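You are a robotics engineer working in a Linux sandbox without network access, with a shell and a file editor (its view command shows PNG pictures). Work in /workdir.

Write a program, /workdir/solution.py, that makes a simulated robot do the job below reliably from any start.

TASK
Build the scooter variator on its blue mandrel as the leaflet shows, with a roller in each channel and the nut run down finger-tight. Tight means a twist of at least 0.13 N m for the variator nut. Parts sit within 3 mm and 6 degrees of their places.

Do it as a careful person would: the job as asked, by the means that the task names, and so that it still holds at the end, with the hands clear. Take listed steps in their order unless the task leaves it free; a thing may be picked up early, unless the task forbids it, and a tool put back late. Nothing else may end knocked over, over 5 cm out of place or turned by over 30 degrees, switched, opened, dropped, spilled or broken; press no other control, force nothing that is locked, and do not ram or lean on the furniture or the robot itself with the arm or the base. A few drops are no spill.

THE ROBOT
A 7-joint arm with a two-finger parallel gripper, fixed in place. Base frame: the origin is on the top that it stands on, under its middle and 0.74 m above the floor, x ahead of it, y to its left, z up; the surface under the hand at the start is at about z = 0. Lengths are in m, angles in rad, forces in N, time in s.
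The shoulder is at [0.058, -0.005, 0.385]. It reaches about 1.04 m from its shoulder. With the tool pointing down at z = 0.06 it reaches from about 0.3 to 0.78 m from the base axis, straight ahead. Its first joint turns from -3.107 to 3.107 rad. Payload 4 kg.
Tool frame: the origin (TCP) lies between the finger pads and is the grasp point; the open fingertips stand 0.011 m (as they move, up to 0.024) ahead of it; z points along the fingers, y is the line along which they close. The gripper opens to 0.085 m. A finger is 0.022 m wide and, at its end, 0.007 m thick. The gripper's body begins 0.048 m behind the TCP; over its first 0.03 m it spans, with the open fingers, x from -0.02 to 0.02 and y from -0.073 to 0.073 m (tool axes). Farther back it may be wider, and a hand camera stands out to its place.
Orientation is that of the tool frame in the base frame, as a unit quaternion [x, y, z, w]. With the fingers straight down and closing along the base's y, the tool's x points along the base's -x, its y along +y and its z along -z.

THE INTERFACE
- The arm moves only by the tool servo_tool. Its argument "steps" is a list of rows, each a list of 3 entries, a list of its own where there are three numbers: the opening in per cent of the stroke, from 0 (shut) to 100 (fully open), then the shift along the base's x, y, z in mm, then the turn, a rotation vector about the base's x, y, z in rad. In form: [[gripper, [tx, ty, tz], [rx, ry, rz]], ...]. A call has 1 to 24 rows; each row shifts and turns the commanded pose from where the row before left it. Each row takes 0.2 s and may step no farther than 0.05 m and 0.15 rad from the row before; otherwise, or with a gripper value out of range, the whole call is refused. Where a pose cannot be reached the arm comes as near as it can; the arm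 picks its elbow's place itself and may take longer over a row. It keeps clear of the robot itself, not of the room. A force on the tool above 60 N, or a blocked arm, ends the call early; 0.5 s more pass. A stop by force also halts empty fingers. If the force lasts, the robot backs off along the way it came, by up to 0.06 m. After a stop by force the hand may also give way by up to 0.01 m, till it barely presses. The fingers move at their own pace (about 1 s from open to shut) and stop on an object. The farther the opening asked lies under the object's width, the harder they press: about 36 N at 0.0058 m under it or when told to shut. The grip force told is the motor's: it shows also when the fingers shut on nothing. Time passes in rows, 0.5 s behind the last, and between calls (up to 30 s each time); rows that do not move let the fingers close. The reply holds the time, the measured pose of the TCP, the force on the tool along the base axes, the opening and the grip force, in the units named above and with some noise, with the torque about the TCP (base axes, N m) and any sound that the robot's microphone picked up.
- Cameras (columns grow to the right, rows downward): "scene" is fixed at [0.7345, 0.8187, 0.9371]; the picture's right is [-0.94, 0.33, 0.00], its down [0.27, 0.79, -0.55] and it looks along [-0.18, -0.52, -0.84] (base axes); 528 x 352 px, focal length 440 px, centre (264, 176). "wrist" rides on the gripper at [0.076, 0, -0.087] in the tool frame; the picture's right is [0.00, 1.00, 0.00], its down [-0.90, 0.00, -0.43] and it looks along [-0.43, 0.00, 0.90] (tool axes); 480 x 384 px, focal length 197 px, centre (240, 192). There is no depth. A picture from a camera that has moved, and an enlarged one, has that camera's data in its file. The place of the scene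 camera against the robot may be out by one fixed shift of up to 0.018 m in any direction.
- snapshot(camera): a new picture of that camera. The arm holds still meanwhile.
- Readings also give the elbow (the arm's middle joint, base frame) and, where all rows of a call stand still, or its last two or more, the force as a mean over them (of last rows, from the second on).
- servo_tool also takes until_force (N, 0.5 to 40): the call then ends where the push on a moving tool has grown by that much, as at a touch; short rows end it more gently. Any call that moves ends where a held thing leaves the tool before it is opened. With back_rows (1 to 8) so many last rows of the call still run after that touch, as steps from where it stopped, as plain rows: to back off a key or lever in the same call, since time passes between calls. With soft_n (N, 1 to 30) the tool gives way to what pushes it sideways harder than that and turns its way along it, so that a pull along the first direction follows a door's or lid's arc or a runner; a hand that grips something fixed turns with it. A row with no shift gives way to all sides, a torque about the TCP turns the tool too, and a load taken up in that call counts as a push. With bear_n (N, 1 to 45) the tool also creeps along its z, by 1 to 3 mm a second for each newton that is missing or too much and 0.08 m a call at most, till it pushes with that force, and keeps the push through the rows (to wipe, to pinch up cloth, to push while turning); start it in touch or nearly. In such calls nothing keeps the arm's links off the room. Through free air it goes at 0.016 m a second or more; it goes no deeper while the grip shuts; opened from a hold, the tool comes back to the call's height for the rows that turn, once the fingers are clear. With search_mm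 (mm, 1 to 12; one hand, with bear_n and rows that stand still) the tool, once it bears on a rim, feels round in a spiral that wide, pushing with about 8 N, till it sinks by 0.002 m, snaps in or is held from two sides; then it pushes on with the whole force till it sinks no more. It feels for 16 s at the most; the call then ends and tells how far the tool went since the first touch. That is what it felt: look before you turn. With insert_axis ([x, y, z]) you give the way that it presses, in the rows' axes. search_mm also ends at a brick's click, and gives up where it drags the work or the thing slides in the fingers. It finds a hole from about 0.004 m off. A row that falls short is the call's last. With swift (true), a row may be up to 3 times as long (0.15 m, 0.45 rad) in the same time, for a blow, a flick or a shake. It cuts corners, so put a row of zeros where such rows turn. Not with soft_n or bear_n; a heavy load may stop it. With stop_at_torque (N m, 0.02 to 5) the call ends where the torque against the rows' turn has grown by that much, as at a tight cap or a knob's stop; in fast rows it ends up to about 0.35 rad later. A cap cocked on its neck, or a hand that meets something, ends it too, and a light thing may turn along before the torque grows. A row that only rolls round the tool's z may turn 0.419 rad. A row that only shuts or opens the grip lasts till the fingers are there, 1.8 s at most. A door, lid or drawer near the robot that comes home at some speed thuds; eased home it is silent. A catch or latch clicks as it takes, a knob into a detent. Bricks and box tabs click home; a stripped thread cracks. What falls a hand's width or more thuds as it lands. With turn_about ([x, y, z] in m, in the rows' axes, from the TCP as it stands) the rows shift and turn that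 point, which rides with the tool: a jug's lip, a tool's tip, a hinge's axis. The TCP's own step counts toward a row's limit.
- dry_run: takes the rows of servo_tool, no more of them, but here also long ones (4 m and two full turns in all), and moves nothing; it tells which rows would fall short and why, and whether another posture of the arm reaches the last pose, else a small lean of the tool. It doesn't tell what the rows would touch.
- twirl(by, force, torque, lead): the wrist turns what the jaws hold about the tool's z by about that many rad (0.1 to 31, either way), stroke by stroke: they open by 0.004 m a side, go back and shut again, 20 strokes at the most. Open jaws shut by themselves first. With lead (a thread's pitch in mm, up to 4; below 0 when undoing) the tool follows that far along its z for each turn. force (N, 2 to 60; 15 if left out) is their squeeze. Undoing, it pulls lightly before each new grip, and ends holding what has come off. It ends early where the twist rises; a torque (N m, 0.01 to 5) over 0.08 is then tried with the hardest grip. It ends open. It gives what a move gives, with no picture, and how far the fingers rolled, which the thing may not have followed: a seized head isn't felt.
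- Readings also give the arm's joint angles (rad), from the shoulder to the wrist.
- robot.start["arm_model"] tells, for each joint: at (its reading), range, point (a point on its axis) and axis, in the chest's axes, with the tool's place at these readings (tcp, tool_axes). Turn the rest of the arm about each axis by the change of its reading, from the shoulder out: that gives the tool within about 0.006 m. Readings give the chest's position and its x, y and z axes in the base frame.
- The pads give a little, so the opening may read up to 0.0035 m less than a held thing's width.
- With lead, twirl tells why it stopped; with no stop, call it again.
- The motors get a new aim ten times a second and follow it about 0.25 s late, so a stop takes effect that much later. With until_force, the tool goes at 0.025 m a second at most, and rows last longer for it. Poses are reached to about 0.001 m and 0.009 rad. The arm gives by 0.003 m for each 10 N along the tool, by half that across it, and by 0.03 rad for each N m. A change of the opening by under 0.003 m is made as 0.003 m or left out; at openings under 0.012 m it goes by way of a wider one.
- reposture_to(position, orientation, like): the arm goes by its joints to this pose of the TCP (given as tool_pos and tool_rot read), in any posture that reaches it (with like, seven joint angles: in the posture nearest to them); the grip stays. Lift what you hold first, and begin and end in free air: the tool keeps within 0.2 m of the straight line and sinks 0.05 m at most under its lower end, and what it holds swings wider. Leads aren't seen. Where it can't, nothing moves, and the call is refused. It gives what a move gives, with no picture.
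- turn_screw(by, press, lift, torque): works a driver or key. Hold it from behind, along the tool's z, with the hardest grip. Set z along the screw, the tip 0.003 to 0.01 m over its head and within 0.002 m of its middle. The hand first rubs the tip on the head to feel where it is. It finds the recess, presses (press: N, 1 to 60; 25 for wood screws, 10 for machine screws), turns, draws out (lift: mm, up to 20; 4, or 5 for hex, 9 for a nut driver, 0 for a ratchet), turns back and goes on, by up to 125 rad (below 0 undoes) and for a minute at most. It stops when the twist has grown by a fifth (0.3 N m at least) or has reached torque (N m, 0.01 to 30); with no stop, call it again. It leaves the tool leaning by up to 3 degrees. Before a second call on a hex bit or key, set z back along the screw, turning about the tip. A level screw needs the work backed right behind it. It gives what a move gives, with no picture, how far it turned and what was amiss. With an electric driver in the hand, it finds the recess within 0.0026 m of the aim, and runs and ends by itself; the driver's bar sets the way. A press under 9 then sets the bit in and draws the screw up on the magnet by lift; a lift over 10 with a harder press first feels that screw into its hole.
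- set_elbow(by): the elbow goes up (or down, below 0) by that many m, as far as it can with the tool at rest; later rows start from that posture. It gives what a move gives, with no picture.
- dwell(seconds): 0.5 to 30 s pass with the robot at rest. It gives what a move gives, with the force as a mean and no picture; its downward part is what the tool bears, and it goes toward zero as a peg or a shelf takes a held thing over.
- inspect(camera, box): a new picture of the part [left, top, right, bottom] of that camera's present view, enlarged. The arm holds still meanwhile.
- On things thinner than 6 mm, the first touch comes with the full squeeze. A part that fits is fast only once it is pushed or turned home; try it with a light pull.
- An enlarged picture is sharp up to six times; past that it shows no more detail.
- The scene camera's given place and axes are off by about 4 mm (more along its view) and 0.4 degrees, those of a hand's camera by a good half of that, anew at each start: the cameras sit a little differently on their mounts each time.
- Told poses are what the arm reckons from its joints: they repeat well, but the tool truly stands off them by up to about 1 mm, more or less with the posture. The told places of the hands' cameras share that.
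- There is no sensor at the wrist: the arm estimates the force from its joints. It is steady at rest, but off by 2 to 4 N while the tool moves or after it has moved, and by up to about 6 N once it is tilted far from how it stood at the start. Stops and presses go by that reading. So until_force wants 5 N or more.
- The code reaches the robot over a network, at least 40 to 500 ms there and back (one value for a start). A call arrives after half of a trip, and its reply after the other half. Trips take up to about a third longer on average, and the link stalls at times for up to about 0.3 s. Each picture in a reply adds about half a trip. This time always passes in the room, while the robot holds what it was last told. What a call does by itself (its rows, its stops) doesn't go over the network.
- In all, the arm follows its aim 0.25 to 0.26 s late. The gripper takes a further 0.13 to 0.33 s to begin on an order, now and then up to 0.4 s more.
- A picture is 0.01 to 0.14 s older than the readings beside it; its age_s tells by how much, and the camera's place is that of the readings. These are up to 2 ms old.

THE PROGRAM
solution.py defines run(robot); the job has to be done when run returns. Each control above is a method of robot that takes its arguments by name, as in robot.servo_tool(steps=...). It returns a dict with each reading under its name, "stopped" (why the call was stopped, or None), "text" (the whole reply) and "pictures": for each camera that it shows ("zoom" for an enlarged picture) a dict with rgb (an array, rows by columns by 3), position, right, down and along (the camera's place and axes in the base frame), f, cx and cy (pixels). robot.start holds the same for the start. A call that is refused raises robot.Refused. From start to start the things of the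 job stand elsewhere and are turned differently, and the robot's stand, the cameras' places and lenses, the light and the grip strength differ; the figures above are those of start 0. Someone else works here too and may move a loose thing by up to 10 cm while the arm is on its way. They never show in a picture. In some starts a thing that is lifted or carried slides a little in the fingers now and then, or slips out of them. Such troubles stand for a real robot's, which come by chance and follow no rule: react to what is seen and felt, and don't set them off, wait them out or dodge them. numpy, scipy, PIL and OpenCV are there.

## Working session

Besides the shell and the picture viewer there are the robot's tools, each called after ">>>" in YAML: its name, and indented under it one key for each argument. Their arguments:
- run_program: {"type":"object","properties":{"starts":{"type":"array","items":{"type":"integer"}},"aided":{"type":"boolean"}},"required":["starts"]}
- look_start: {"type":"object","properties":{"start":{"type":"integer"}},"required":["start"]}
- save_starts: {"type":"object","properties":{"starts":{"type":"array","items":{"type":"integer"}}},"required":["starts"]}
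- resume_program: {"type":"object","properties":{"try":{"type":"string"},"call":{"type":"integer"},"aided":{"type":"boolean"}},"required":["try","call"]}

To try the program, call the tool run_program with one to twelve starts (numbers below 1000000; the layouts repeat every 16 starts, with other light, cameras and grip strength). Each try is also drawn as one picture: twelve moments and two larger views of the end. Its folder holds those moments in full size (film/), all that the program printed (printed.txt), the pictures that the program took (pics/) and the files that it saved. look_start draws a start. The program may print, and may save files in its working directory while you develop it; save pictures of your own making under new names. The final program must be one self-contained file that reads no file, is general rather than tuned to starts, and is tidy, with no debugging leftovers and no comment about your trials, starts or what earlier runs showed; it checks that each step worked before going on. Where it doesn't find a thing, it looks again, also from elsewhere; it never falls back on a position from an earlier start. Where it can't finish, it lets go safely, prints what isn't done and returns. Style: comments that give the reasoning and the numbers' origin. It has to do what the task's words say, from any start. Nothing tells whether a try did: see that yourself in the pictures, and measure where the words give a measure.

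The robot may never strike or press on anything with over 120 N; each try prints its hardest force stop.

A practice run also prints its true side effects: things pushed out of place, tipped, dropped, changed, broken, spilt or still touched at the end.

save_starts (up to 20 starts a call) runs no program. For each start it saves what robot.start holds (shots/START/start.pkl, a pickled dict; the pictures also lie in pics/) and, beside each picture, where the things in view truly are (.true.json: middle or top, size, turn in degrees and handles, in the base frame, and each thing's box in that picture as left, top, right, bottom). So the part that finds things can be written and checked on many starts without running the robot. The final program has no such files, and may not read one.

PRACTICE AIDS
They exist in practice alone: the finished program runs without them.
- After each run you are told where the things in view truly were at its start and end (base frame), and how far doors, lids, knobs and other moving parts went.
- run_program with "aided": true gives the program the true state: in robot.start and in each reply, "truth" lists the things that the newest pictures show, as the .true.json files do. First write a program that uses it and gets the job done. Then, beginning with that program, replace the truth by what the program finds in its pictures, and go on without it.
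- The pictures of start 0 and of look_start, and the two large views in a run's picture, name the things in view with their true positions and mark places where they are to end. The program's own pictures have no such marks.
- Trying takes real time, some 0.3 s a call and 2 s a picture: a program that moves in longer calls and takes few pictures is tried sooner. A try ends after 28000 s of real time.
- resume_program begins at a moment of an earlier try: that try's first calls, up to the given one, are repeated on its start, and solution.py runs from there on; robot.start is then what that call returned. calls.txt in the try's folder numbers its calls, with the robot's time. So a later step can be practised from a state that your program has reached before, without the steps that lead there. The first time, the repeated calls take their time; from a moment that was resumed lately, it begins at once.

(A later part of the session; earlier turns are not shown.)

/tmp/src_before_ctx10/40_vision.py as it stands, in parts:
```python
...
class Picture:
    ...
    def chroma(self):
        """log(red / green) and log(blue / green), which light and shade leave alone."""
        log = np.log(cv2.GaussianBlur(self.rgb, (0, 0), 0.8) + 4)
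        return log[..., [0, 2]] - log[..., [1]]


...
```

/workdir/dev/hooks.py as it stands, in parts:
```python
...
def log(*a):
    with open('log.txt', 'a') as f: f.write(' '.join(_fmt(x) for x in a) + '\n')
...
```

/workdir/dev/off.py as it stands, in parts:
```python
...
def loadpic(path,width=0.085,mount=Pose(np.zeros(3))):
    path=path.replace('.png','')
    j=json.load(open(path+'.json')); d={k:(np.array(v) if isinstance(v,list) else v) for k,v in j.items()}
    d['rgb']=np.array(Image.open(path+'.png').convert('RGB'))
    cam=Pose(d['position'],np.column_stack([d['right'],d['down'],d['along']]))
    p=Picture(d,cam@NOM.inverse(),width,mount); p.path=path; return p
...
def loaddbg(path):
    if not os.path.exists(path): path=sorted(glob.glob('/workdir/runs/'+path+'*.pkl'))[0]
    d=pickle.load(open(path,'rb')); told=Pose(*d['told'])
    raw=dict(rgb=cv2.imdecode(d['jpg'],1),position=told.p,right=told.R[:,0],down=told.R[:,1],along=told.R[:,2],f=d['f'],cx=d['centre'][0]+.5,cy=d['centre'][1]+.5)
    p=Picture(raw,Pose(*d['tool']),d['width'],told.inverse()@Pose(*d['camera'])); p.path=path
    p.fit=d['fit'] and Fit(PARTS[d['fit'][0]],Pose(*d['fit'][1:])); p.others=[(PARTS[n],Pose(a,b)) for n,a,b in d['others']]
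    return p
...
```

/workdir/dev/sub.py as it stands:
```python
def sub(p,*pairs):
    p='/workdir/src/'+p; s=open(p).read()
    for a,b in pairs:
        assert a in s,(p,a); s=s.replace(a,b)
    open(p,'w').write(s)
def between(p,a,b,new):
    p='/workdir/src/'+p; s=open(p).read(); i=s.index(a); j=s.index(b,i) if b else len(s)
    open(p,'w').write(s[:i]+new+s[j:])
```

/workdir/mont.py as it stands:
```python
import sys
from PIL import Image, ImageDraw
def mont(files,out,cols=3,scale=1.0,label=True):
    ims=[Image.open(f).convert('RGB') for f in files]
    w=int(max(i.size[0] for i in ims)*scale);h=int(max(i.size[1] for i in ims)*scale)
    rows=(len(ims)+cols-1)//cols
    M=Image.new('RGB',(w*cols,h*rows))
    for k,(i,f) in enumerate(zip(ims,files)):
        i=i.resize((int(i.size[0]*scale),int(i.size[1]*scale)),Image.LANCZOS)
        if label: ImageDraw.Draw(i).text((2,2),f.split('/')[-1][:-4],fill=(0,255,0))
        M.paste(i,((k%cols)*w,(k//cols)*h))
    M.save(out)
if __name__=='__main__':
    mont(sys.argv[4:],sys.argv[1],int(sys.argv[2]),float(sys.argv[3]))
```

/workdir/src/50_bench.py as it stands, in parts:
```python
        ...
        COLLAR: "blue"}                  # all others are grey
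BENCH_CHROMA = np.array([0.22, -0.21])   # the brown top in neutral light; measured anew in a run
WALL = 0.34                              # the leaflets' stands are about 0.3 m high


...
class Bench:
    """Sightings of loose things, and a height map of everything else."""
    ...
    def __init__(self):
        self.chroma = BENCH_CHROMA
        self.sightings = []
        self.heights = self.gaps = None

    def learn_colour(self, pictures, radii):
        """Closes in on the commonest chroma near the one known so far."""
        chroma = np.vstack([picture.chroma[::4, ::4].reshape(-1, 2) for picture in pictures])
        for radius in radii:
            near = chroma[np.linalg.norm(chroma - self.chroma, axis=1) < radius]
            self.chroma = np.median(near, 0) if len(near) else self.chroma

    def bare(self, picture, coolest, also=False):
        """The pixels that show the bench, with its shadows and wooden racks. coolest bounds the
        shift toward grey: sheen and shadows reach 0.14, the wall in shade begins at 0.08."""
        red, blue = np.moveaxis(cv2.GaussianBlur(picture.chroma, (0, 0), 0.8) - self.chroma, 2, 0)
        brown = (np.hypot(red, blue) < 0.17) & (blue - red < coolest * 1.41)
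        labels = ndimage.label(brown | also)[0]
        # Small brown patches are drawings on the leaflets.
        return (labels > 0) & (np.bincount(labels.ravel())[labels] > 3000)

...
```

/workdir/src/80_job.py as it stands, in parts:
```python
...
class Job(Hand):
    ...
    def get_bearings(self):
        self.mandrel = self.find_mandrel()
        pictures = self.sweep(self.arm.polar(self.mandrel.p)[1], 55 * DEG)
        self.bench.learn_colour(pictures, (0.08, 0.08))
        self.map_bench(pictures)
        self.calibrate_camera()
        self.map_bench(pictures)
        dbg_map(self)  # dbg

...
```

View /workdir/pics/a.png

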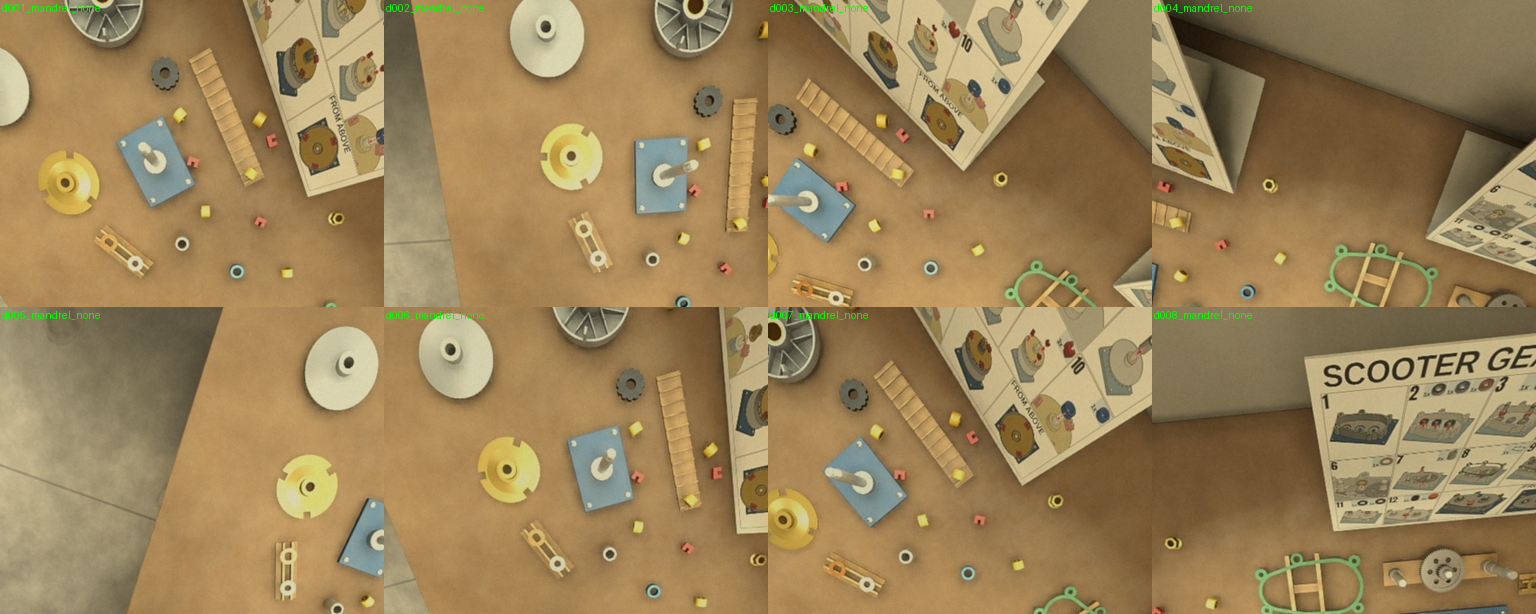

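```bash
cd /workdir && grep -n 'chroma' src/40_vision.py src/80_job.py | head; cd dev; python - <<'EOF'
from plan import *
for d in range(1,10):
    p=loaddbg('049_start199/d%03d'%d); B=Bench(); B.learn_colour([p],(0.2,0.12,0.08))
    c=p.chroma[::2,::2].reshape(-1,2); H,xe,ye=np.histogram2d(c[:,0],c[:,1],bins=[np.arange(-1,1,.02)]*2); H=ndimage.gaussian_filter(H,1.5); i,j=np.unravel_index(H.argmax(),H.shape)
    print(d,'learned',B.chroma,'mode',xe[i]+.01,ye[j]+.01)
p=loaddbg('049_start199/d001'); print('plate',np.median(p.chroma[215:240,190:215].reshape(-1,2),0),'bench',np.median(p.chroma[290:380,20:100].reshape(-1,2),0),'leaflet',np.median(p.chroma[150:200,340:365].reshape(-1,2),0))
import zlib
C=[]
for f in sorted(glob.glob('/workdir/runs/0[2-4]*/state_00.bin')):
    C.append((int(f.split('start')[1].split('/')[0]),*pickle.loads(zlib.decompress(open(f,'rb').read()))['chroma']))
C=np.unique(np.round(np.array(C),2),axis=0); print(len(C),C[:,1:].mean(0),C[:,1:].std(0),C[:,1:].min(0),C[:,1:].max(0)); print(C[np.argsort(C[:,2])][:6]); print(C[np.argsort(C[:,2])][-4:])
EOF
```

```text
src/40_vision.py:104:    def chroma(self):
src/80_job.py:41:            self.bench.chroma = BENCH_CHROMA
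src/80_job.py:44:            colour = picture.on_grid(picture.chroma - self.bench.chroma, origin, cell, 500, 0.009)
1 learned [ 0.0945 -0.2811] mode 0.2300000000000011 -0.4299999999999995
2 learned [ 0.0777 -0.2551] mode 0.2300000000000011 -0.4299999999999995
3 learned [ 0.0969 -0.286 ] mode 0.2300000000000011 -0.4499999999999995
4 learned [ 0.1136 -0.3136] mode 0.11000000000000097 -0.3099999999999994
5 learned [ 0.0793 -0.2579] mode 0.2300000000000011 -0.4299999999999995
6 learned [ 0.0763 -0.2543] mode 0.2300000000000011 -0.4499999999999995
7 learned [ 0.0944 -0.2813] mode 0.2300000000000011 -0.4499999999999995
8 learned [ 0.0928 -0.2916] mode 0.09000000000000095 -0.28999999999999937
9 learned [ 0.0793 -0.2575] mode 0.07000000000000094 -0.24999999999999933
plate [-0.1352 -0.0115] bench [ 0.2315 -0.4444] leaflet [ 0.2499 -0.4258]
95 [ 0.2281 -0.2206] [0.0266 0.0311] [ 0.17 -0.31] [ 0.3  -0.15]
[[157.     0.3   -0.31]
 [  9.     0.28  -0.28]
 [152.     0.25  -0.28]
 [163.     0.26  -0.28]
 [194.     0.27  -0.28]
 [122.     0.29  -0.27]]
[[151.     0.2   -0.16]
 [158.     0.19  -0.16]
 [164.     0.18  -0.16]
 [156.     0.2   -0.15]]
```

>>> save_starts:
  starts: [1000,1001,1002,1003,1004,1005,1006,1007,1008,1009,1010,1011,1012,1013,1014,1015,1016,1017,1018,1019]

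```text
shots/1000: start.pkl, pics/000_scene.true.json, pics/000_wrist.true.json
shots/1001: start.pkl, pics/000_scene.true.json, pics/000_wrist.true.json
shots/1002: start.pkl, pics/000_scene.true.json, pics/000_wrist.true.json
shots/1003: start.pkl, pics/000_scene.true.json, pics/000_wrist.true.json
shots/1004: start.pkl, pics/000_scene.true.json, pics/000_wrist.true.json
shots/1005: start.pkl, pics/000_scene.true.json, pics/000_wrist.true.json
shots/1006: start.pkl, pics/000_scene.true.json, pics/000_wrist.true.json
shots/1007: start.pkl, pics/000_scene.true.json, pics/000_wrist.true.json
shots/1008: start.pkl, pics/000_scene.true.json, pics/000_wrist.true.json
shots/1009: start.pkl, pics/000_scene.true.json, pics/000_wrist.true.json
shots/1010: start.pkl, pics/000_scene.true.json, pics/000_wrist.true.json
shots/1011: start.pkl, pics/000_scene.true.json, pics/000_wrist.true.json
shots/1012: start.pkl, pics/000_scene.true.json, pics/000_wrist.true.json
shots/1013: start.pkl, pics/000_scene.true.json, pics/000_wrist.true.json
shots/1014: start.pkl, pics/000_scene.true.json, pics/000_wrist.true.json
shots/1015: start.pkl, pics/000_scene.true.json, pics/000_wrist.true.json
shots/1016: start.pkl, pics/000_scene.true.json, pics/000_wrist.true.json
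shots/1017: start.pkl, pics/000_scene.true.json, pics/000_wrist.true.json
shots/1018: start.pkl, pics/000_scene.true.json, pics/000_wrist.true.json
shots/1019: start.pkl, pics/000_scene.true.json, pics/000_wrist.true.json
```

```bash
cd /workdir && sed -n 60,135p src/40_vision.py; sed -n '/^class Eye/,$p' src/40_vision.py
```

```text
        """Which points lie in the frame and not behind the hand."""
        points = np.atleast_2d(points)
        pixels = self.project(points)
        seen = ((pixels > border) & (pixels < self.size - 1 - border)).all(-1)
        start = self.tool.local(points)
        way = self.tool.local(self.camera.p) - start
        way[np.abs(way) < 1e-9] = 1e-9
        for low, high in hand_boxes(self.width)[:9]:
            a, b = (low - 0.0008 - start) / way, (high + 0.0008 - start) / way
            enter, leave = np.minimum(a, b).max(-1), np.maximum(a, b).min(-1)
            seen &= ~((enter < leave) & (leave > 0) & (enter < 1))
        return seen

    @cached_property
    def smooth(self):
        return cv2.GaussianBlur(self.rgb, (0, 0), 1.0)

    @cached_property
    def gradient(self):
        """Per pixel and colour, the change per pixel to the right and downward."""
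        return np.dstack([cv2.Sobel(self.smooth, cv2.CV_32F, 1, 0) / 8,
                          cv2.Sobel(self.smooth, cv2.CV_32F, 0, 1) / 8])

    @cached_property
    def noise(self):
        """Most of any picture is flat, so the median gradient is its grain."""
        return max(float(np.median(np.linalg.norm(self.gradient, axis=2))), 0.4)

    @cached_property
    def edge_maps(self):
        """For each direction of the normal, how surely a pixel lies on such an edge (0 to 1)."""
        right, down = self.gradient[..., :3], self.gradient[..., 3:]
        xx, yy, xy = (right * right).sum(2), (down * down).sum(2), (right * down).sum(2)
        strength, angle = np.sqrt(xx + yy), 0.5 * np.arctan2(2 * xy, xx - yy)
        rows, columns = np.indices(strength.shape, np.float32)
        ridge = np.ones(strength.shape, bool)
        for side in (-1, 1):
            ridge &= strength >= cv2.remap(strength, columns + side * np.cos(angle),
                                           rows + side * np.sin(angle), cv2.INTER_LINEAR)
        sure = ridge * np.clip((strength / self.noise - 2) / 2.5, 0, 1)
        return [(sure * (np.abs(wrap(angle - k * np.pi / DIRECTIONS, np.pi)) < 0.3))
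                .astype(np.float32) for k in range(DIRECTIONS)]

    @cached_property
    def chroma(self):
        """log(red / green) and log(blue / green), which light and shade leave alone."""
        log = np.log(cv2.GaussianBlur(self.rgb, (0, 0), 0.8) + 4)
        return log[..., [0, 2]] - log[..., [1]]


def visible_edges(picture, part, pose, others=()):
    """The part's edge points that the picture can show, and their tangents, in the part's frame.
    others are (part, pose) pairs that may stand in the way."""
    eye = pose.local(picture.camera.p)
    points, tangents = part.outline(eye)
    keep = picture.shows(pose.apply(points))
    points, tangents = points[keep], tangents[keep]
    toward = unit(eye - points)
    keep = np.abs((toward * tangents).sum(1)) < 0.97
    sight = points[:, None] + toward[:, None] * np.geomspace(0.0006, 0.15, 28)[:, None]
    keep &= part.distance(sight).min(1) > -0.0001
    for other, where in others:
        # Only lines of sight that pass through the ball round the other part are followed.
        inside = pose.inverse() @ where
        miss = np.linalg.norm(np.cross(inside.apply(other.middle) - points, toward), axis=1)
        near = keep & (miss < other.extent + 0.001)
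        if near.any():
            sight = points[near, None] + toward[near, None] * np.arange(1, 140, 1.5)[:, None] * MM
            keep[near] = other.distance(inside.local(sight)).min(1) > 0.0002
    return points[keep], tangents[keep]


def edge_normals(picture, pose, points, tangents):
    pixels = picture.project(pose.apply(points))
    along = unit(picture.project(pose.apply(points + 1e-4 * tangents)) - pixels)
    return pixels, along[:, ::-1] * [-1, 1]
class Eye:
    """The hand camera. told is its place on the hand as the readings give it; mount leads from
    there to where it truly sits."""

    def __init__(self, arm):
        self.arm, self.raw = arm, arm.reading["pictures"]["wrist"]
        self.mount, self.told, self.places = Pose(np.zeros(3)), None, []
        self.note_place(self.raw)

    def note_place(self, raw):
        """The readings of tool and camera scatter against each other by 0.3 mm, which is all the
        play that a bore has. So the camera's place is the median over all pictures."""
        place = self.arm.tool.inverse() @ told_camera(raw)
        self.places.append([place.p, Rotation.from_matrix(place.R).as_rotvec()])
        position, rotvec = np.median(self.places, 0)
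        self.told = Pose(position, turn(rotvec))

    def take(self, box):
        raw = self.arm.call("inspect", camera="wrist", box=box)["pictures"]["zoom"]
        self.note_place(raw)
        return Picture(raw, told_camera(raw) @ self.told.inverse(), self.arm.width, self.mount)

    def wide(self):
        """The part of the view that the open fingers leave free."""
        return self.take([105, 0, 375, 216])

    def close(self, point, radius):
        """An enlarged picture of what lies within radius of the point."""
        local = (self.arm.tool @ self.told @ self.mount).local(point)
        centre = np.array([self.raw["cx"], self.raw["cy"]])
        # Boxes keep the frame's 5 : 4; one of 80 x 64 pixels is the sharpest there is.
        half = np.clip(np.ceil(self.raw["f"] * radius / local[2] / 4), 8, 48) * np.array([5, 4])
        pixel = np.round(centre + self.raw["f"] * local[:2] / local[2])
        pixel = np.clip(pixel, half, np.array(self.raw["rgb"].shape[1::-1]) - half)
        return self.take([int(side) for side in (*(pixel - half), *(pixel + half))])
```

>>> save_starts:
  starts: [1020,1021,1022,1023,1024,1025,1026,1027,1028,1029,1030,1031,1032,1033,1034,1035,1036,1037,1038,1039]

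```text
shots/1020: start.pkl, pics/000_scene.true.json, pics/000_wrist.true.json
shots/1021: start.pkl, pics/000_scene.true.json, pics/000_wrist.true.json
shots/1022: start.pkl, pics/000_scene.true.json, pics/000_wrist.true.json
shots/1023: start.pkl, pics/000_scene.true.json, pics/000_wrist.true.json
shots/1024: start.pkl, pics/000_scene.true.json, pics/000_wrist.true.json
shots/1025: start.pkl, pics/000_scene.true.json, pics/000_wrist.true.json
shots/1026: start.pkl, pics/000_scene.true.json, pics/000_wrist.true.json
shots/1027: start.pkl, pics/000_scene.true.json, pics/000_wrist.true.json
shots/1028: start.pkl, pics/000_scene.true.json, pics/000_wrist.true.json
shots/1029: start.pkl, pics/000_scene.true.json, pics/000_wrist.true.json
shots/1030: start.pkl, pics/000_scene.true.json, pics/000_wrist.true.json
shots/1031: start.pkl, pics/000_scene.true.json, pics/000_wrist.true.json
shots/1032: start.pkl, pics/000_scene.true.json, pics/000_wrist.true.json
shots/1033: start.pkl, pics/000_scene.true.json, pics/000_wrist.true.json
shots/1034: start.pkl, pics/000_scene.true.json, pics/000_wrist.true.json
shots/1035: start.pkl, pics/000_scene.true.json, pics/000_wrist.true.json
shots/1036: start.pkl, pics/000_scene.true.json, pics/000_wrist.true.json
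shots/1037: start.pkl, pics/000_scene.true.json, pics/000_wrist.true.json
shots/1038: start.pkl, pics/000_scene.true.json, pics/000_wrist.true.json
shots/1039: start.pkl, pics/000_scene.true.json, pics/000_wrist.true.json
```

>>> save_starts:
  starts: [1040,1041,1042,1043,1044,1045,1046,1047,1048,1049,1050,1051,1052,1053,1054,1055,1056,1057,1058,1059]

```text
shots/1040: start.pkl, pics/000_scene.true.json, pics/000_wrist.true.json
shots/1041: start.pkl, pics/000_scene.true.json, pics/000_wrist.true.json
shots/1042: start.pkl, pics/000_scene.true.json, pics/000_wrist.true.json
shots/1043: start.pkl, pics/000_scene.true.json, pics/000_wrist.true.json
shots/1044: start.pkl, pics/000_scene.true.json, pics/000_wrist.true.json
shots/1045: start.pkl, pics/000_scene.true.json, pics/000_wrist.true.json
shots/1046: start.pkl, pics/000_scene.true.json, pics/000_wrist.true.json
shots/1047: start.pkl, pics/000_scene.true.json, pics/000_wrist.true.json
shots/1048: start.pkl, pics/000_scene.true.json, pics/000_wrist.true.json
shots/1049: start.pkl, pics/000_scene.true.json, pics/000_wrist.true.json
shots/1050: start.pkl, pics/000_scene.true.json, pics/000_wrist.true.json
shots/1051: start.pkl, pics/000_scene.true.json, pics/000_wrist.true.json
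shots/1052: start.pkl, pics/000_scene.true.json, pics/000_wrist.true.json
shots/1053: start.pkl, pics/000_scene.true.json, pics/000_wrist.true.json
shots/1054: start.pkl, pics/000_scene.true.json, pics/000_wrist.true.json
shots/1055: start.pkl, pics/000_scene.true.json, pics/000_wrist.true.json
shots/1056: start.pkl, pics/000_scene.true.json, pics/000_wrist.true.json
shots/1057: start.pkl, pics/000_scene.true.json, pics/000_wrist.true.json
shots/1058: start.pkl, pics/000_scene.true.json, pics/000_wrist.true.json
shots/1059: start.pkl, pics/000_scene.true.json, pics/000_wrist.true.json
```

>>> save_starts:
  starts: [1060,1061,1062,1063,1064,1065,1066,1067,1068,1069,1070,1071,1072,1073,1074,1075,1076,1077,1078,1079]

```text
shots/1060: start.pkl, pics/000_scene.true.json, pics/000_wrist.true.json
shots/1061: start.pkl, pics/000_scene.true.json, pics/000_wrist.true.json
shots/1062: start.pkl, pics/000_scene.true.json, pics/000_wrist.true.json
shots/1063: start.pkl, pics/000_scene.true.json, pics/000_wrist.true.json
shots/1064: start.pkl, pics/000_scene.true.json, pics/000_wrist.true.json
shots/1065: start.pkl, pics/000_scene.true.json, pics/000_wrist.true.json
shots/1066: start.pkl, pics/000_scene.true.json, pics/000_wrist.true.json
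shots/1067: start.pkl, pics/000_scene.true.json, pics/000_wrist.true.json
shots/1068: start.pkl, pics/000_scene.true.json, pics/000_wrist.true.json
shots/1069: start.pkl, pics/000_scene.true.json, pics/000_wrist.true.json
shots/1070: start.pkl, pics/000_scene.true.json, pics/000_wrist.true.json
shots/1071: start.pkl, pics/000_scene.true.json, pics/000_wrist.true.json
shots/1072: start.pkl, pics/000_scene.true.json, pics/000_wrist.true.json
shots/1073: start.pkl, pics/000_scene.true.json, pics/000_wrist.true.json
shots/1074: start.pkl, pics/000_scene.true.json, pics/000_wrist.true.json
shots/1075: start.pkl, pics/000_scene.true.json, pics/000_wrist.true.json
shots/1076: start.pkl, pics/000_scene.true.json, pics/000_wrist.true.json
shots/1077: start.pkl, pics/000_scene.true.json, pics/000_wrist.true.json
shots/1078: start.pkl, pics/000_scene.true.json, pics/000_wrist.true.json
shots/1079: start.pkl, pics/000_scene.true.json, pics/000_wrist.true.json
```

>>> save_starts:
  starts: [1080,1081,1082,1083,1084,1085,1086,1087,1088,1089,1090,1091,1092,1093,1094,1095,1096,1097,1098,199]

```text
shots/1080: start.pkl, pics/000_scene.true.json, pics/000_wrist.true.json
shots/1081: start.pkl, pics/000_scene.true.json, pics/000_wrist.true.json
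shots/1082: start.pkl, pics/000_scene.true.json, pics/000_wrist.true.json
shots/1083: start.pkl, pics/000_scene.true.json, pics/000_wrist.true.json
shots/1084: start.pkl, pics/000_scene.true.json, pics/000_wrist.true.json
shots/1085: start.pkl, pics/000_scene.true.json, pics/000_wrist.true.json
shots/1086: start.pkl, pics/000_scene.true.json, pics/000_wrist.true.json
shots/1087: start.pkl, pics/000_scene.true.json, pics/000_wrist.true.json
shots/1088: start.pkl, pics/000_scene.true.json, pics/000_wrist.true.json
shots/1089: start.pkl, pics/000_scene.true.json, pics/000_wrist.true.json
shots/1090: start.pkl, pics/000_scene.true.json, pics/000_wrist.true.json
shots/1091: start.pkl, pics/000_scene.true.json, pics/000_wrist.true.json
shots/1092: start.pkl, pics/000_scene.true.json, pics/000_wrist.true.json
shots/1093: start.pkl, pics/000_scene.true.json, pics/000_wrist.true.json
shots/1094: start.pkl, pics/000_scene.true.json, pics/000_wrist.true.json
shots/1095: start.pkl, pics/000_scene.true.json, pics/000_wrist.true.json
shots/1096: start.pkl, pics/000_scene.true.json, pics/000_wrist.true.json
shots/1097: start.pkl, pics/000_scene.true.json, pics/000_wrist.true.json
shots/1098: start.pkl, pics/000_scene.true.json, pics/000_wrist.true.json
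shots/199: start.pkl, pics/000_scene.true.json, pics/000_wrist.true.json
```

```bash
cd /workdir/dev && cat > ed.py <<'EOF'
from sub import *
sub('50_bench.py',('''BENCH_CHROMA = np.array([0.22, -0.21])   # the brown top in neutral light; measured anew in a run
WALL = 0.34                              # the leaflets' stands are about 0.3 m high
''','''WALL = 0.34                              # the leaflets' stands are about 0.3 m high
'''),('''        self.chroma = BENCH_CHROMA
        self.sightings = []
        self.heights = self.gaps = None
''','''        self.sightings = []
        self.chroma = self.heights = self.gaps = None
'''))
between('50_bench.py','    def learn_colour(','    def bare(','''    def learn_colour(self, pictures):
        """Whatever the light's colour, the brown top is the warmest of the large surfaces: walls,
        floor and leaflets are grey. Every hue is judged against it."""
        chroma = np.vstack([picture.chroma[::4, ::4].reshape(-1, 2) for picture in pictures])
        edges = np.arange(-1.5, 1.5, 0.02)
        counts = ndimage.gaussian_filter(np.histogram2d(*chroma.T, bins=edges)[0], 1.5)
        peaks = (counts == ndimage.maximum_filter(counts, 5)) & (counts > 0.25 * counts.max())
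        self.chroma = max(edges[np.argwhere(peaks)] + 0.01, key=lambda peak: peak[0] - peak[1])
        for _ in range(2):
            self.chroma = np.median(chroma[np.linalg.norm(chroma - self.chroma, axis=1) < 0.08], 0)

''')
sub('80_job.py',('''            self.bench.chroma = BENCH_CHROMA
            self.bench.learn_colour([picture], (0.2, 0.12, 0.08))
''','''            self.bench.learn_colour([picture])
'''),('self.bench.learn_colour(pictures, (0.08, 0.08))','self.bench.learn_colour(pictures)'))
EOF
python ed.py; grep -n BENCH_CHROMA ../src/*.py hooks.py; cat > t_light.py <<'EOF'
from plan import *
import zlib
R=[]
for n in [*range(1000,1099),199]:
    p=loadpic(f'/workdir/shots/{n}/pics/000_wrist'); B=Bench(); B.learn_colour([p])
    m=np.linalg.norm(p.chroma-B.chroma,axis=2)<0.06
    g=p.rgb[...,1][m]; hp=(p.rgb-cv2.GaussianBlur(p.rgb,(0,0),1.5))[...,1][m]
    sharp=np.percentile(np.linalg.norm(p.gradient,axis=2),99.5)/np.median(g)
    R.append((n,*B.chroma,np.median(g),1.48*np.median(np.abs(hp)),sharp,m.mean(),(p.rgb.max(2)>250).mean()))
R=np.array(R); np.save('/tmp/light.npy',R)
for k,name in enumerate(('red','blue','level','grain','sharp','share','clip'),1):
    o=np.argsort(R[:,k]); print(name,'med %.3f'%np.median(R[:,k]),'low',[(int(r[0]),round(float(r[k]),3)) for r in R[o[:4]]],'high',[(int(r[0]),round(float(r[k]),3)) for r in R[o[-4:]]])
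print(R[-1])
worst=0
for f in sorted(glob.glob('/workdir/runs/04[1459]*/state_00.bin')):
    run=f.split('/')[-2]; c=pickle.loads(zlib.decompress(open(f,'rb').read()))['chroma']
    B=Bench(); B.learn_colour([loaddbg(run+'/d001')]); worst=max(worst,np.linalg.norm(B.chroma-c))
print('worst change on first pictures',worst)
for d in range(1,10):
    B=Bench(); B.learn_colour([loaddbg('049_start199/d%03d'%d)]); print(B.chroma,end=' ')
EOF
python t_light.py
```

```text
red med 0.232 low [(1006, 0.14), (1005, 0.15), (1049, 0.159), (1093, 0.168)] high [(1001, 0.317), (1014, 0.343), (1081, 0.345), (1069, 0.346)]
blue med -0.227 low [(199, -0.431), (1081, -0.344), (1014, -0.315), (1069, -0.301)] high [(1084, -0.149), (1076, -0.143), (1037, -0.14), (1005, -0.127)]
level med 126.000 low [(1026, 89.0), (1032, 89.0), (1002, 91.0), (1023, 94.0)] high [(1089, 160.0), (1049, 160.0), (1011, 166.0), (1079, 187.0)]
grain med 1.415 low [(1004, 0.826), (1064, 0.853), (1027, 0.857), (1023, 0.905)] high [(1033, 2.453), (1072, 2.559), (1054, 2.57), (1084, 2.59)]
sharp med 0.499 low [(1052, 0.336), (1088, 0.359), (199, 0.366), (1072, 0.384)] high [(1076, 0.742), (1062, 0.744), (1060, 0.781), (1085, 0.785)]
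share med 0.338 low [(1052, 0.177), (1038, 0.194), (1088, 0.199), (1092, 0.2)] high [(1012, 0.439), (1004, 0.452), (1091, 0.456), (1009, 0.46)]
clip med 0.004 low [(1027, 0.0), (1026, 0.0), (1047, 0.0), (1059, 0.0)] high [(1084, 0.06), (1062, 0.061), (1079, 0.083), (1014, 0.17)]
[199.       0.225   -0.4314 147.       1.647    0.3662   0.259    0.    ]
worst change on first pictures 0.0087553
[ 0.2284 -0.4396] [ 0.2261 -0.4363] [ 0.2319 -0.4438] [ 0.2391 -0.454 ] [ 0.225  -0.4327] [ 0.2283 -0.4405] [ 0.2304 -0.4427] [ 0.2562 -0.4799] [ 0.2248 -0.4312] 
```

```bash
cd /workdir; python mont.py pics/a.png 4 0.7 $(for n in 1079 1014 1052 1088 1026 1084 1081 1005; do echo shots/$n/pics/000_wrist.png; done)
```

```text
(no output)
```

View /workdir/pics/a.png

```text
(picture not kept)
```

```bash
cd /workdir && grep -v '  go t\|REFUSED' runs/049_start193/log.txt | sed -n '/^== ramp plate 0/,/^== slide guide 1/p' | cut -c1-140 | head -50
```

```text
== ramp plate 0 t 1061
  d089_find_ramp 0.994 at [553.6 80.1 7.7] 0.916 []
  grip cost 0.0108 yaw/tilt 27.8 0 open 0.0422 turn None r 0.5
  d090_hover_ramp 0.952 at [553.1 79.7 8.1] [-0.48 -0.33 0.35]
  lower  miss [0.37 -0.55 0.53] [-0.6, 0.0, 2.5]
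  closed 28.8 for 30.2 35.8
INJECT drop at [587.2 136.9 190.8]
SETBACK it slipped out at [587.6 136.7 191.3]
  d091_check_ramp 0.451 at [632.2 215.3 103.7] [0.21 0.21 0.21]
  d092_check_ramp 0.557 at [633.5 212.8 105.4] [0.19 0.19 0.19]
  off [0.53 -1.9 -1.3] 83.4
STATE 12 call 638 told 75.39 0.12 -86.93
== slide guide 0 t 1145
  d093_find_slide 0.884 at [458.0 318.3 7.8] 0.347 []
  grip cost 0.182 yaw/tilt -130 0 open 0.03 turn None r 0.51
  d094_hover_slide 0.846 at [457.9 318.4 7.8] [-0.04 0.13 -0.08]
  lower  miss [0.47 -0.65 -0.32] [1.3, 0.0, 2.7]
  closed 18.1 for 18 36.1
SETBACK it slipped out at [535.0 295.0 94.6]
== slide guide 1 t 1221
```

```bash
cd /workdir && python - <<'EOF'
import glob,re,collections,numpy as np
D=collections.defaultdict(list); N=collections.defaultdict(list)
for f in sorted(glob.glob('runs/0[34][14579]_start*/log.txt')):
    if not re.match(r'runs/0(37|41|44|45|49)',f): continue
    L=[l for l in open(f) if not l.startswith(('  go t','  REF','  unsett'))]
    for k,l in enumerate(L):
        m=re.match(r'  d\d+_check_(\w+) ([\d.e-]+) at \[.*?\] \[([\d.]+)',l)
        if m:
            ok=k+1<len(L) and L[k+1].startswith('  off') and (k+2>=len(L) or L[k+2].startswith(('STATE','twirl','  lower')))
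            (D if ok else N)[m[1]].append((float(m[2]),float(m[3]),f[5:17]))
for p,v in D.items():
    s=sorted(v); h=sorted(v,key=lambda x:x[1])
    print(p,len(v),'share',[x[0] for x in s[:5]],np.median([x[0] for x in v]),'hue',[x[1] for x in h[:5]],np.median([x[1] for x in v]))
    print('     rejected',sorted([(a,b) for a,b,_ in N[p]],reverse=True)[:7])
EOF
```

```text
starter 59 share [0.778, 0.826, 0.837, 0.841, 0.844] 0.883 hue [0.81, 0.82, 0.82, 0.82, 0.83] 0.86
     rejected [(0.849, 0.89), (0.847, 0.88), (0.194, 0.67), (0.177, 0.68), (0.177, 0.66), (0.175, 0.68), (0.15, 0.68)]
finned 59 share [0.943, 0.955, 0.955, 0.962, 0.966] 0.987 hue [0.99, 0.99, 0.99, 0.99, 0.99] 1.0
     rejected [(0.985, 1.0), (0.124, 0.22), (0.122, 0.22), (0.119, 0.24), (0.112, 0.3), (0.108, 0.23), (0.107, 0.6)]
copper 59 share [0.866, 0.87, 0.877, 0.885, 0.895] 0.966 hue [0.38, 0.45, 0.47, 0.48, 0.48] 0.5
     rejected [(0.944, 0.5), (0.755, 0.0), (0.739, 0.0), (0.666, 0.0)]
drive 59 share [0.503, 0.814, 0.86, 0.862, 0.869] 0.926 hue [0.83, 0.84, 0.88, 0.88, 0.89] 0.97
     rejected [(0.331, 0.81), (0.0907, 0.9), (0.0871, 0.73), (0.0786, 0.83), (0.0399, 0.84), (0.035, 0.86), (0.0341, 0.86)]
sliding 57 share [0.923, 0.937, 0.94, 0.941, 0.941] 0.956 hue [0.95, 0.95, 0.95, 0.95, 0.95] 0.96
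     rejected [(0.144, 0.71), (0.121, 0.74), (0.12, 0.73), (0.11, 0.69), (0.0997, 0.66), (0.0977, 0.66), (0.0949, 0.65)]
roller 337 share [0.581, 0.595, 0.616, 0.619, 0.621] 0.834 hue [0.0, 0.0, 0.0, 0.0, 0.0] 0.0
     rejected [(0.967, 0.0), (0.921, 0.0), (0.905, 0.0), (0.893, 0.0), (0.877, 0.0), (0.865, 0.0), (0.859, 0.99)]
ramp 52 share [0.557, 0.908, 0.914, 0.928, 0.93] 0.9535 hue [0.19, 0.69, 0.74, 0.74, 0.78] 0.86
     rejected [(0.92, 0.12), (0.688, 0.2), (0.575, 0.21), (0.49, 0.19), (0.451, 0.21)]
slide 153 share [0.555, 0.814, 0.823, 0.824, 0.828] 0.89 hue [0.27, 0.55, 0.58, 0.59, 0.7] 0.76
     rejected [(0.907, 0.81), (0.905, 0.77), (0.894, 0.79), (0.878, 0.9), (0.842, 0.84), (0.806, 0.92), (0.595, 0.58)]
spacer 50 share [0.811, 0.838, 0.842, 0.845, 0.851] 0.897 hue [0.39, 0.4, 0.4, 0.4, 0.4] 0.44
     rejected [(0.248, 0.0), (0.229, 0.0), (0.225, 0.0), (0.223, 0.0), (0.219, 0.0), (0.209, 0.0), (0.207, 0.0)]
washer 49 share [0.821, 0.823, 0.829, 0.831, 0.844] 0.918 hue [0.91, 0.91, 0.92, 0.92, 0.92] 0.95
     rejected [(0.451, 0.45), (0.445, 0.46), (0.441, 0.46), (0.438, 0.49), (0.436, 0.46), (0.435, 0.49), (0.434, 0.47)]
nut 98 share [0.719, 0.767, 0.768, 0.776, 0.786] 0.866 hue [0.35, 0.37, 0.55, 0.62, 0.62] 0.71
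     rejected []
```

```bash
cd /workdir && grep -v '  go t' /dev/null; for pat in 'check_drive 0.503' 'check_slide 0.555' 'check_ramp 0.92 ' 'check_ramp 0.688' 'check_nut 0.719'; do f=$(grep -l "$pat" runs/0{37,41,44,45,49}*/log.txt | head -1); echo "## $f"; grep -v '  go t\|REFUSED' $f | grep -B3 -A3 "$pat" | cut -c1-130 | head -8; done
```

```text
## runs/049_start191/log.txt
  lower  miss [0.04 0.48 2.3] [-0.1, 2.6, 1.3]
  reached 0.322 over seat; left 0.323
  bias [-0.01 0.91 0.0]
  d039_check_drive 0.503 at [491.1 146.3 85.5] [0.95 0.95 0.94]
  off [-0.18 1.8 0.22] 102
STATE 4 call 298 told 75.85 0.24 -86.78
== sliding face 0 t 548
## runs/049_start193/log.txt
SETBACK there is no room for the fingers at [650.1 169.0 253.8]
  d111_turn_ramp 0.172 at [633.0 215.0 106.7] -1.4 [0.03 0.26 98.0]
  d112_turn_sliding 0.927 at [633.1 215.0 87.9] 0.00276 [0.11 0.23 66.7]
  d113_check_slide 0.555 at [644.7 261.5 101.2] [0.59 0.62 0.59]
  off [0.52 0.62 -0.62] 75.3
STATE 13 call 723 told 75.42 0.02 -86.93
== slide guide 0 t 1385
## runs/037_start147/log.txt
  lower  miss [0.25 -0.57 1.9] [0.1, -1.1, 1.4]
  reached -0.103 over seat; left -0.104
  bias [0.07 -0.58 -0.0]
  d086_check_ramp 0.92 at [632.4 215.5 106.6] [0.12 0.12 0.12]
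  d087_check_ramp 0.914 at [632.6 215.3 107.1] [0.79 0.79 0.80]
  off [0.16 -0.22 0.25] 74.8
STATE 12 call 663 told 75.45 -0.07 -86.92
## runs/049_start195/log.txt
SETBACK it slipped out at [578.1 115.7 190.4]
  d086_check_ramp 0.575 at [631.8 214.5 104.6] [0.21 0.21 0.21]
  off [-1.7 -0.56 -3.0] 172
  d087_check_ramp 0.688 at [634.0 213.8 102.8] [0.20 0.20 0.20]
  off [0.46 -1.2 -4.8] 77.6
  d088_check_ramp 0.49 at [632.3 217.4 106.5] [0.19 0.19 0.19]
== ramp plate 1 t 1020
## runs/041_start155/log.txt
  lower  miss [-0.25 -0.31 2.4] [-2.9, 1.8, 6.1]
  reached 0.437 over seat; left 0.437
  bias [-0.48 -0.10 0.0]
  d140_check_nut 0.719 at [632.4 216.5 143.4] [0.80 0.80 0.80]
  off [-0.35 -0.18 0.40] 56.2
  lower  miss [0.04 0.04 0.67] [0.2, 2.4, 1.0]
twirl 1964 [632.7 216.7 161.7] 15 None
```

```bash
cd /workdir && grep -v '  go t\|REFUSED' runs/049_start191/log.txt | grep 'mount\|  off\|bias' | cut -c1-110 | head -14; python mont.py pics/a.png 4 0.75 runs/049_start191/d039*.jpg runs/049_start193/d092*.jpg runs/049_start189/film/$(ls runs/049_start189/film | tail -1) runs/049_start196/film/$(ls runs/049_start196/film | tail -1); for s in 189 196; do echo "--- $s"; grep -v '  go t\|REFUSED\|unsett' runs/049_start$s/log.txt | sed -n '/^== sliding face 0/,$p' | cut -c1-130 | head -22; done
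```

```text
mount [1.2 0.03 5.8] [-0.09 2.4 -6.1] mandrel [491.3 144.5 0.73] 45.6 10
  bias [-0.13 0.39 -0.0]
  off [-0.59 2.8 1.3] 54.6
  off [-0.23 -0.41 0.97] 24.8
  bias [-0.13 0.48 0.0]
  off [0.07 2.4 0.36] 28.3
  bias [-0.04 0.58 0.0]
  off [0.55 2.2 -0.71] -30
  bias [-0.01 0.91 0.0]
  off [-0.18 1.8 0.22] 102
  bias [0.25 1.0 0.0]
  off [-0.33 2.0 -0.01] 75.8
  off [-1.8 -0.28 0.23] -133
  off [-0.31 -0.73 2.5] -72.7
--- 189
== sliding face 0 t 444
  d035_find_sliding 0.957 at [365.7 816.4 21.1] 0.883 [('finned drive face', 0.82)]
  grip cost 1 yaw/tilt 2.94 30 open 0.0482 turn None r 0.867
  d036_hover_sliding 0.953 at [365.7 816.1 21.5] [-0.05 -0.24 0.39]
  lower  miss [-0.06 0.24 -0.20] [-0.3, -1.6, -0.2]
  closed 34.9 for 36.2 36.7
INJECT drop at [305.9 635.8 206.4]
SETBACK it slipped out at [306.1 635.7 206.1]
  d037_check_sliding 0.0872 at [296.7 600.8 109.0] [0.53 0.53 0.54]
  d038_check_sliding 0.066 at [293.7 599.7 90.5] [0.60 0.60 0.60]
  d039_check_sliding 0.0949 at [296.1 599.6 89.4] [0.65 0.61 0.61]
== sliding face 1 t 575
  d040_locate_sliding 0.664 at [297.4 599.0 59.7] False None
  d041_locate_sliding 0.664 at [297.4 599.0 59.7] False None
  d042_locate_sliding 0.411 at [298.9 598.0 67.8] False None
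  d043_locate_sliding 0.411 at [298.9 598.0 67.8] False None
  d044_find_sliding 0.225 at [353.8 769.0 26.9] -0.257 [('finned drive face', 0.75)]
  d045_find_sliding 0.177 at [264.6 84.3 21.1] -0.3 [('finned drive face', 0.36)]
  d046_locate_sliding 0.591 at [291.9 601.0 62.9] False None
  d047_locate_sliding 0.591 at [291.9 601.0 62.9] False None
  d048_find_sliding 0.215 at [353.4 768.6 24.8] -0.274 [('finned drive face', 0.69)]
  d049_find_sliding 0.19 at [255.6 87.9 21.0] -0.274 [('finned drive face', 0.49)]
--- 196
== sliding face 0 t 585
  d043_find_sliding 0.979 at [400.2 810.4 21.4] 0.917 [('finned drive face', 0.8)]
  grip cost 1 yaw/tilt 7.88 30 open 0.0482 turn None r 0.875
  d044_hover_sliding 0.979 at [400.2 809.7 21.5] [0.06 -0.67 0.16]
  lower  miss [-0.52 -0.29 0.13] [1.4, -1.0, 2.3]
  closed 34.8 for 36.2 32.4
SETBACK it slipped out at [399.0 805.3 93.2]
== sliding face 1 t 618
  d045_find_sliding 0.975 at [405.9 822.5 21.4] 0.908 [('finned drive face', 0.76)]
  grip cost 1.36 yaw/tilt 8.35 35 open 0.0482 turn None r 0.886
  d046_hover_sliding 0.105 at [413.1 825.8 27.4] [7.2 3.3 6.0]
SETBACK it isn't where it was at [404.4 816.6 93.3]
== sliding face 2 t 639
  d047_find_sliding 0.146 at [406.3 843.9 21.0] -0.341 [('finned drive face', 0.18)]
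  d048_find_sliding 0.968 at [481.1 829.6 21.1] 0.9 [('finned drive face', 0.82)]
  d049_find_drive 0.181 at [405.9 912.1 12.0] -0.166 []
  d050_find_drive 0.165 at [404.7 912.1 12.0] -0.193 []
  d051_find_drive 0.148 at [581.5 934.6 12.0] -0.226 [('washer', 0.08)]
SETBACK there is no room for the fingers at [449.1 711.1 192.6]
== sliding face 3 t 678
  d052_find_sliding 0.982 at [481.2 829.5 21.2] 0.918 [('finned drive face', 0.79)]
  d053_find_drive 0.168 at [416.8 911.7 12.0] -0.191 []
```

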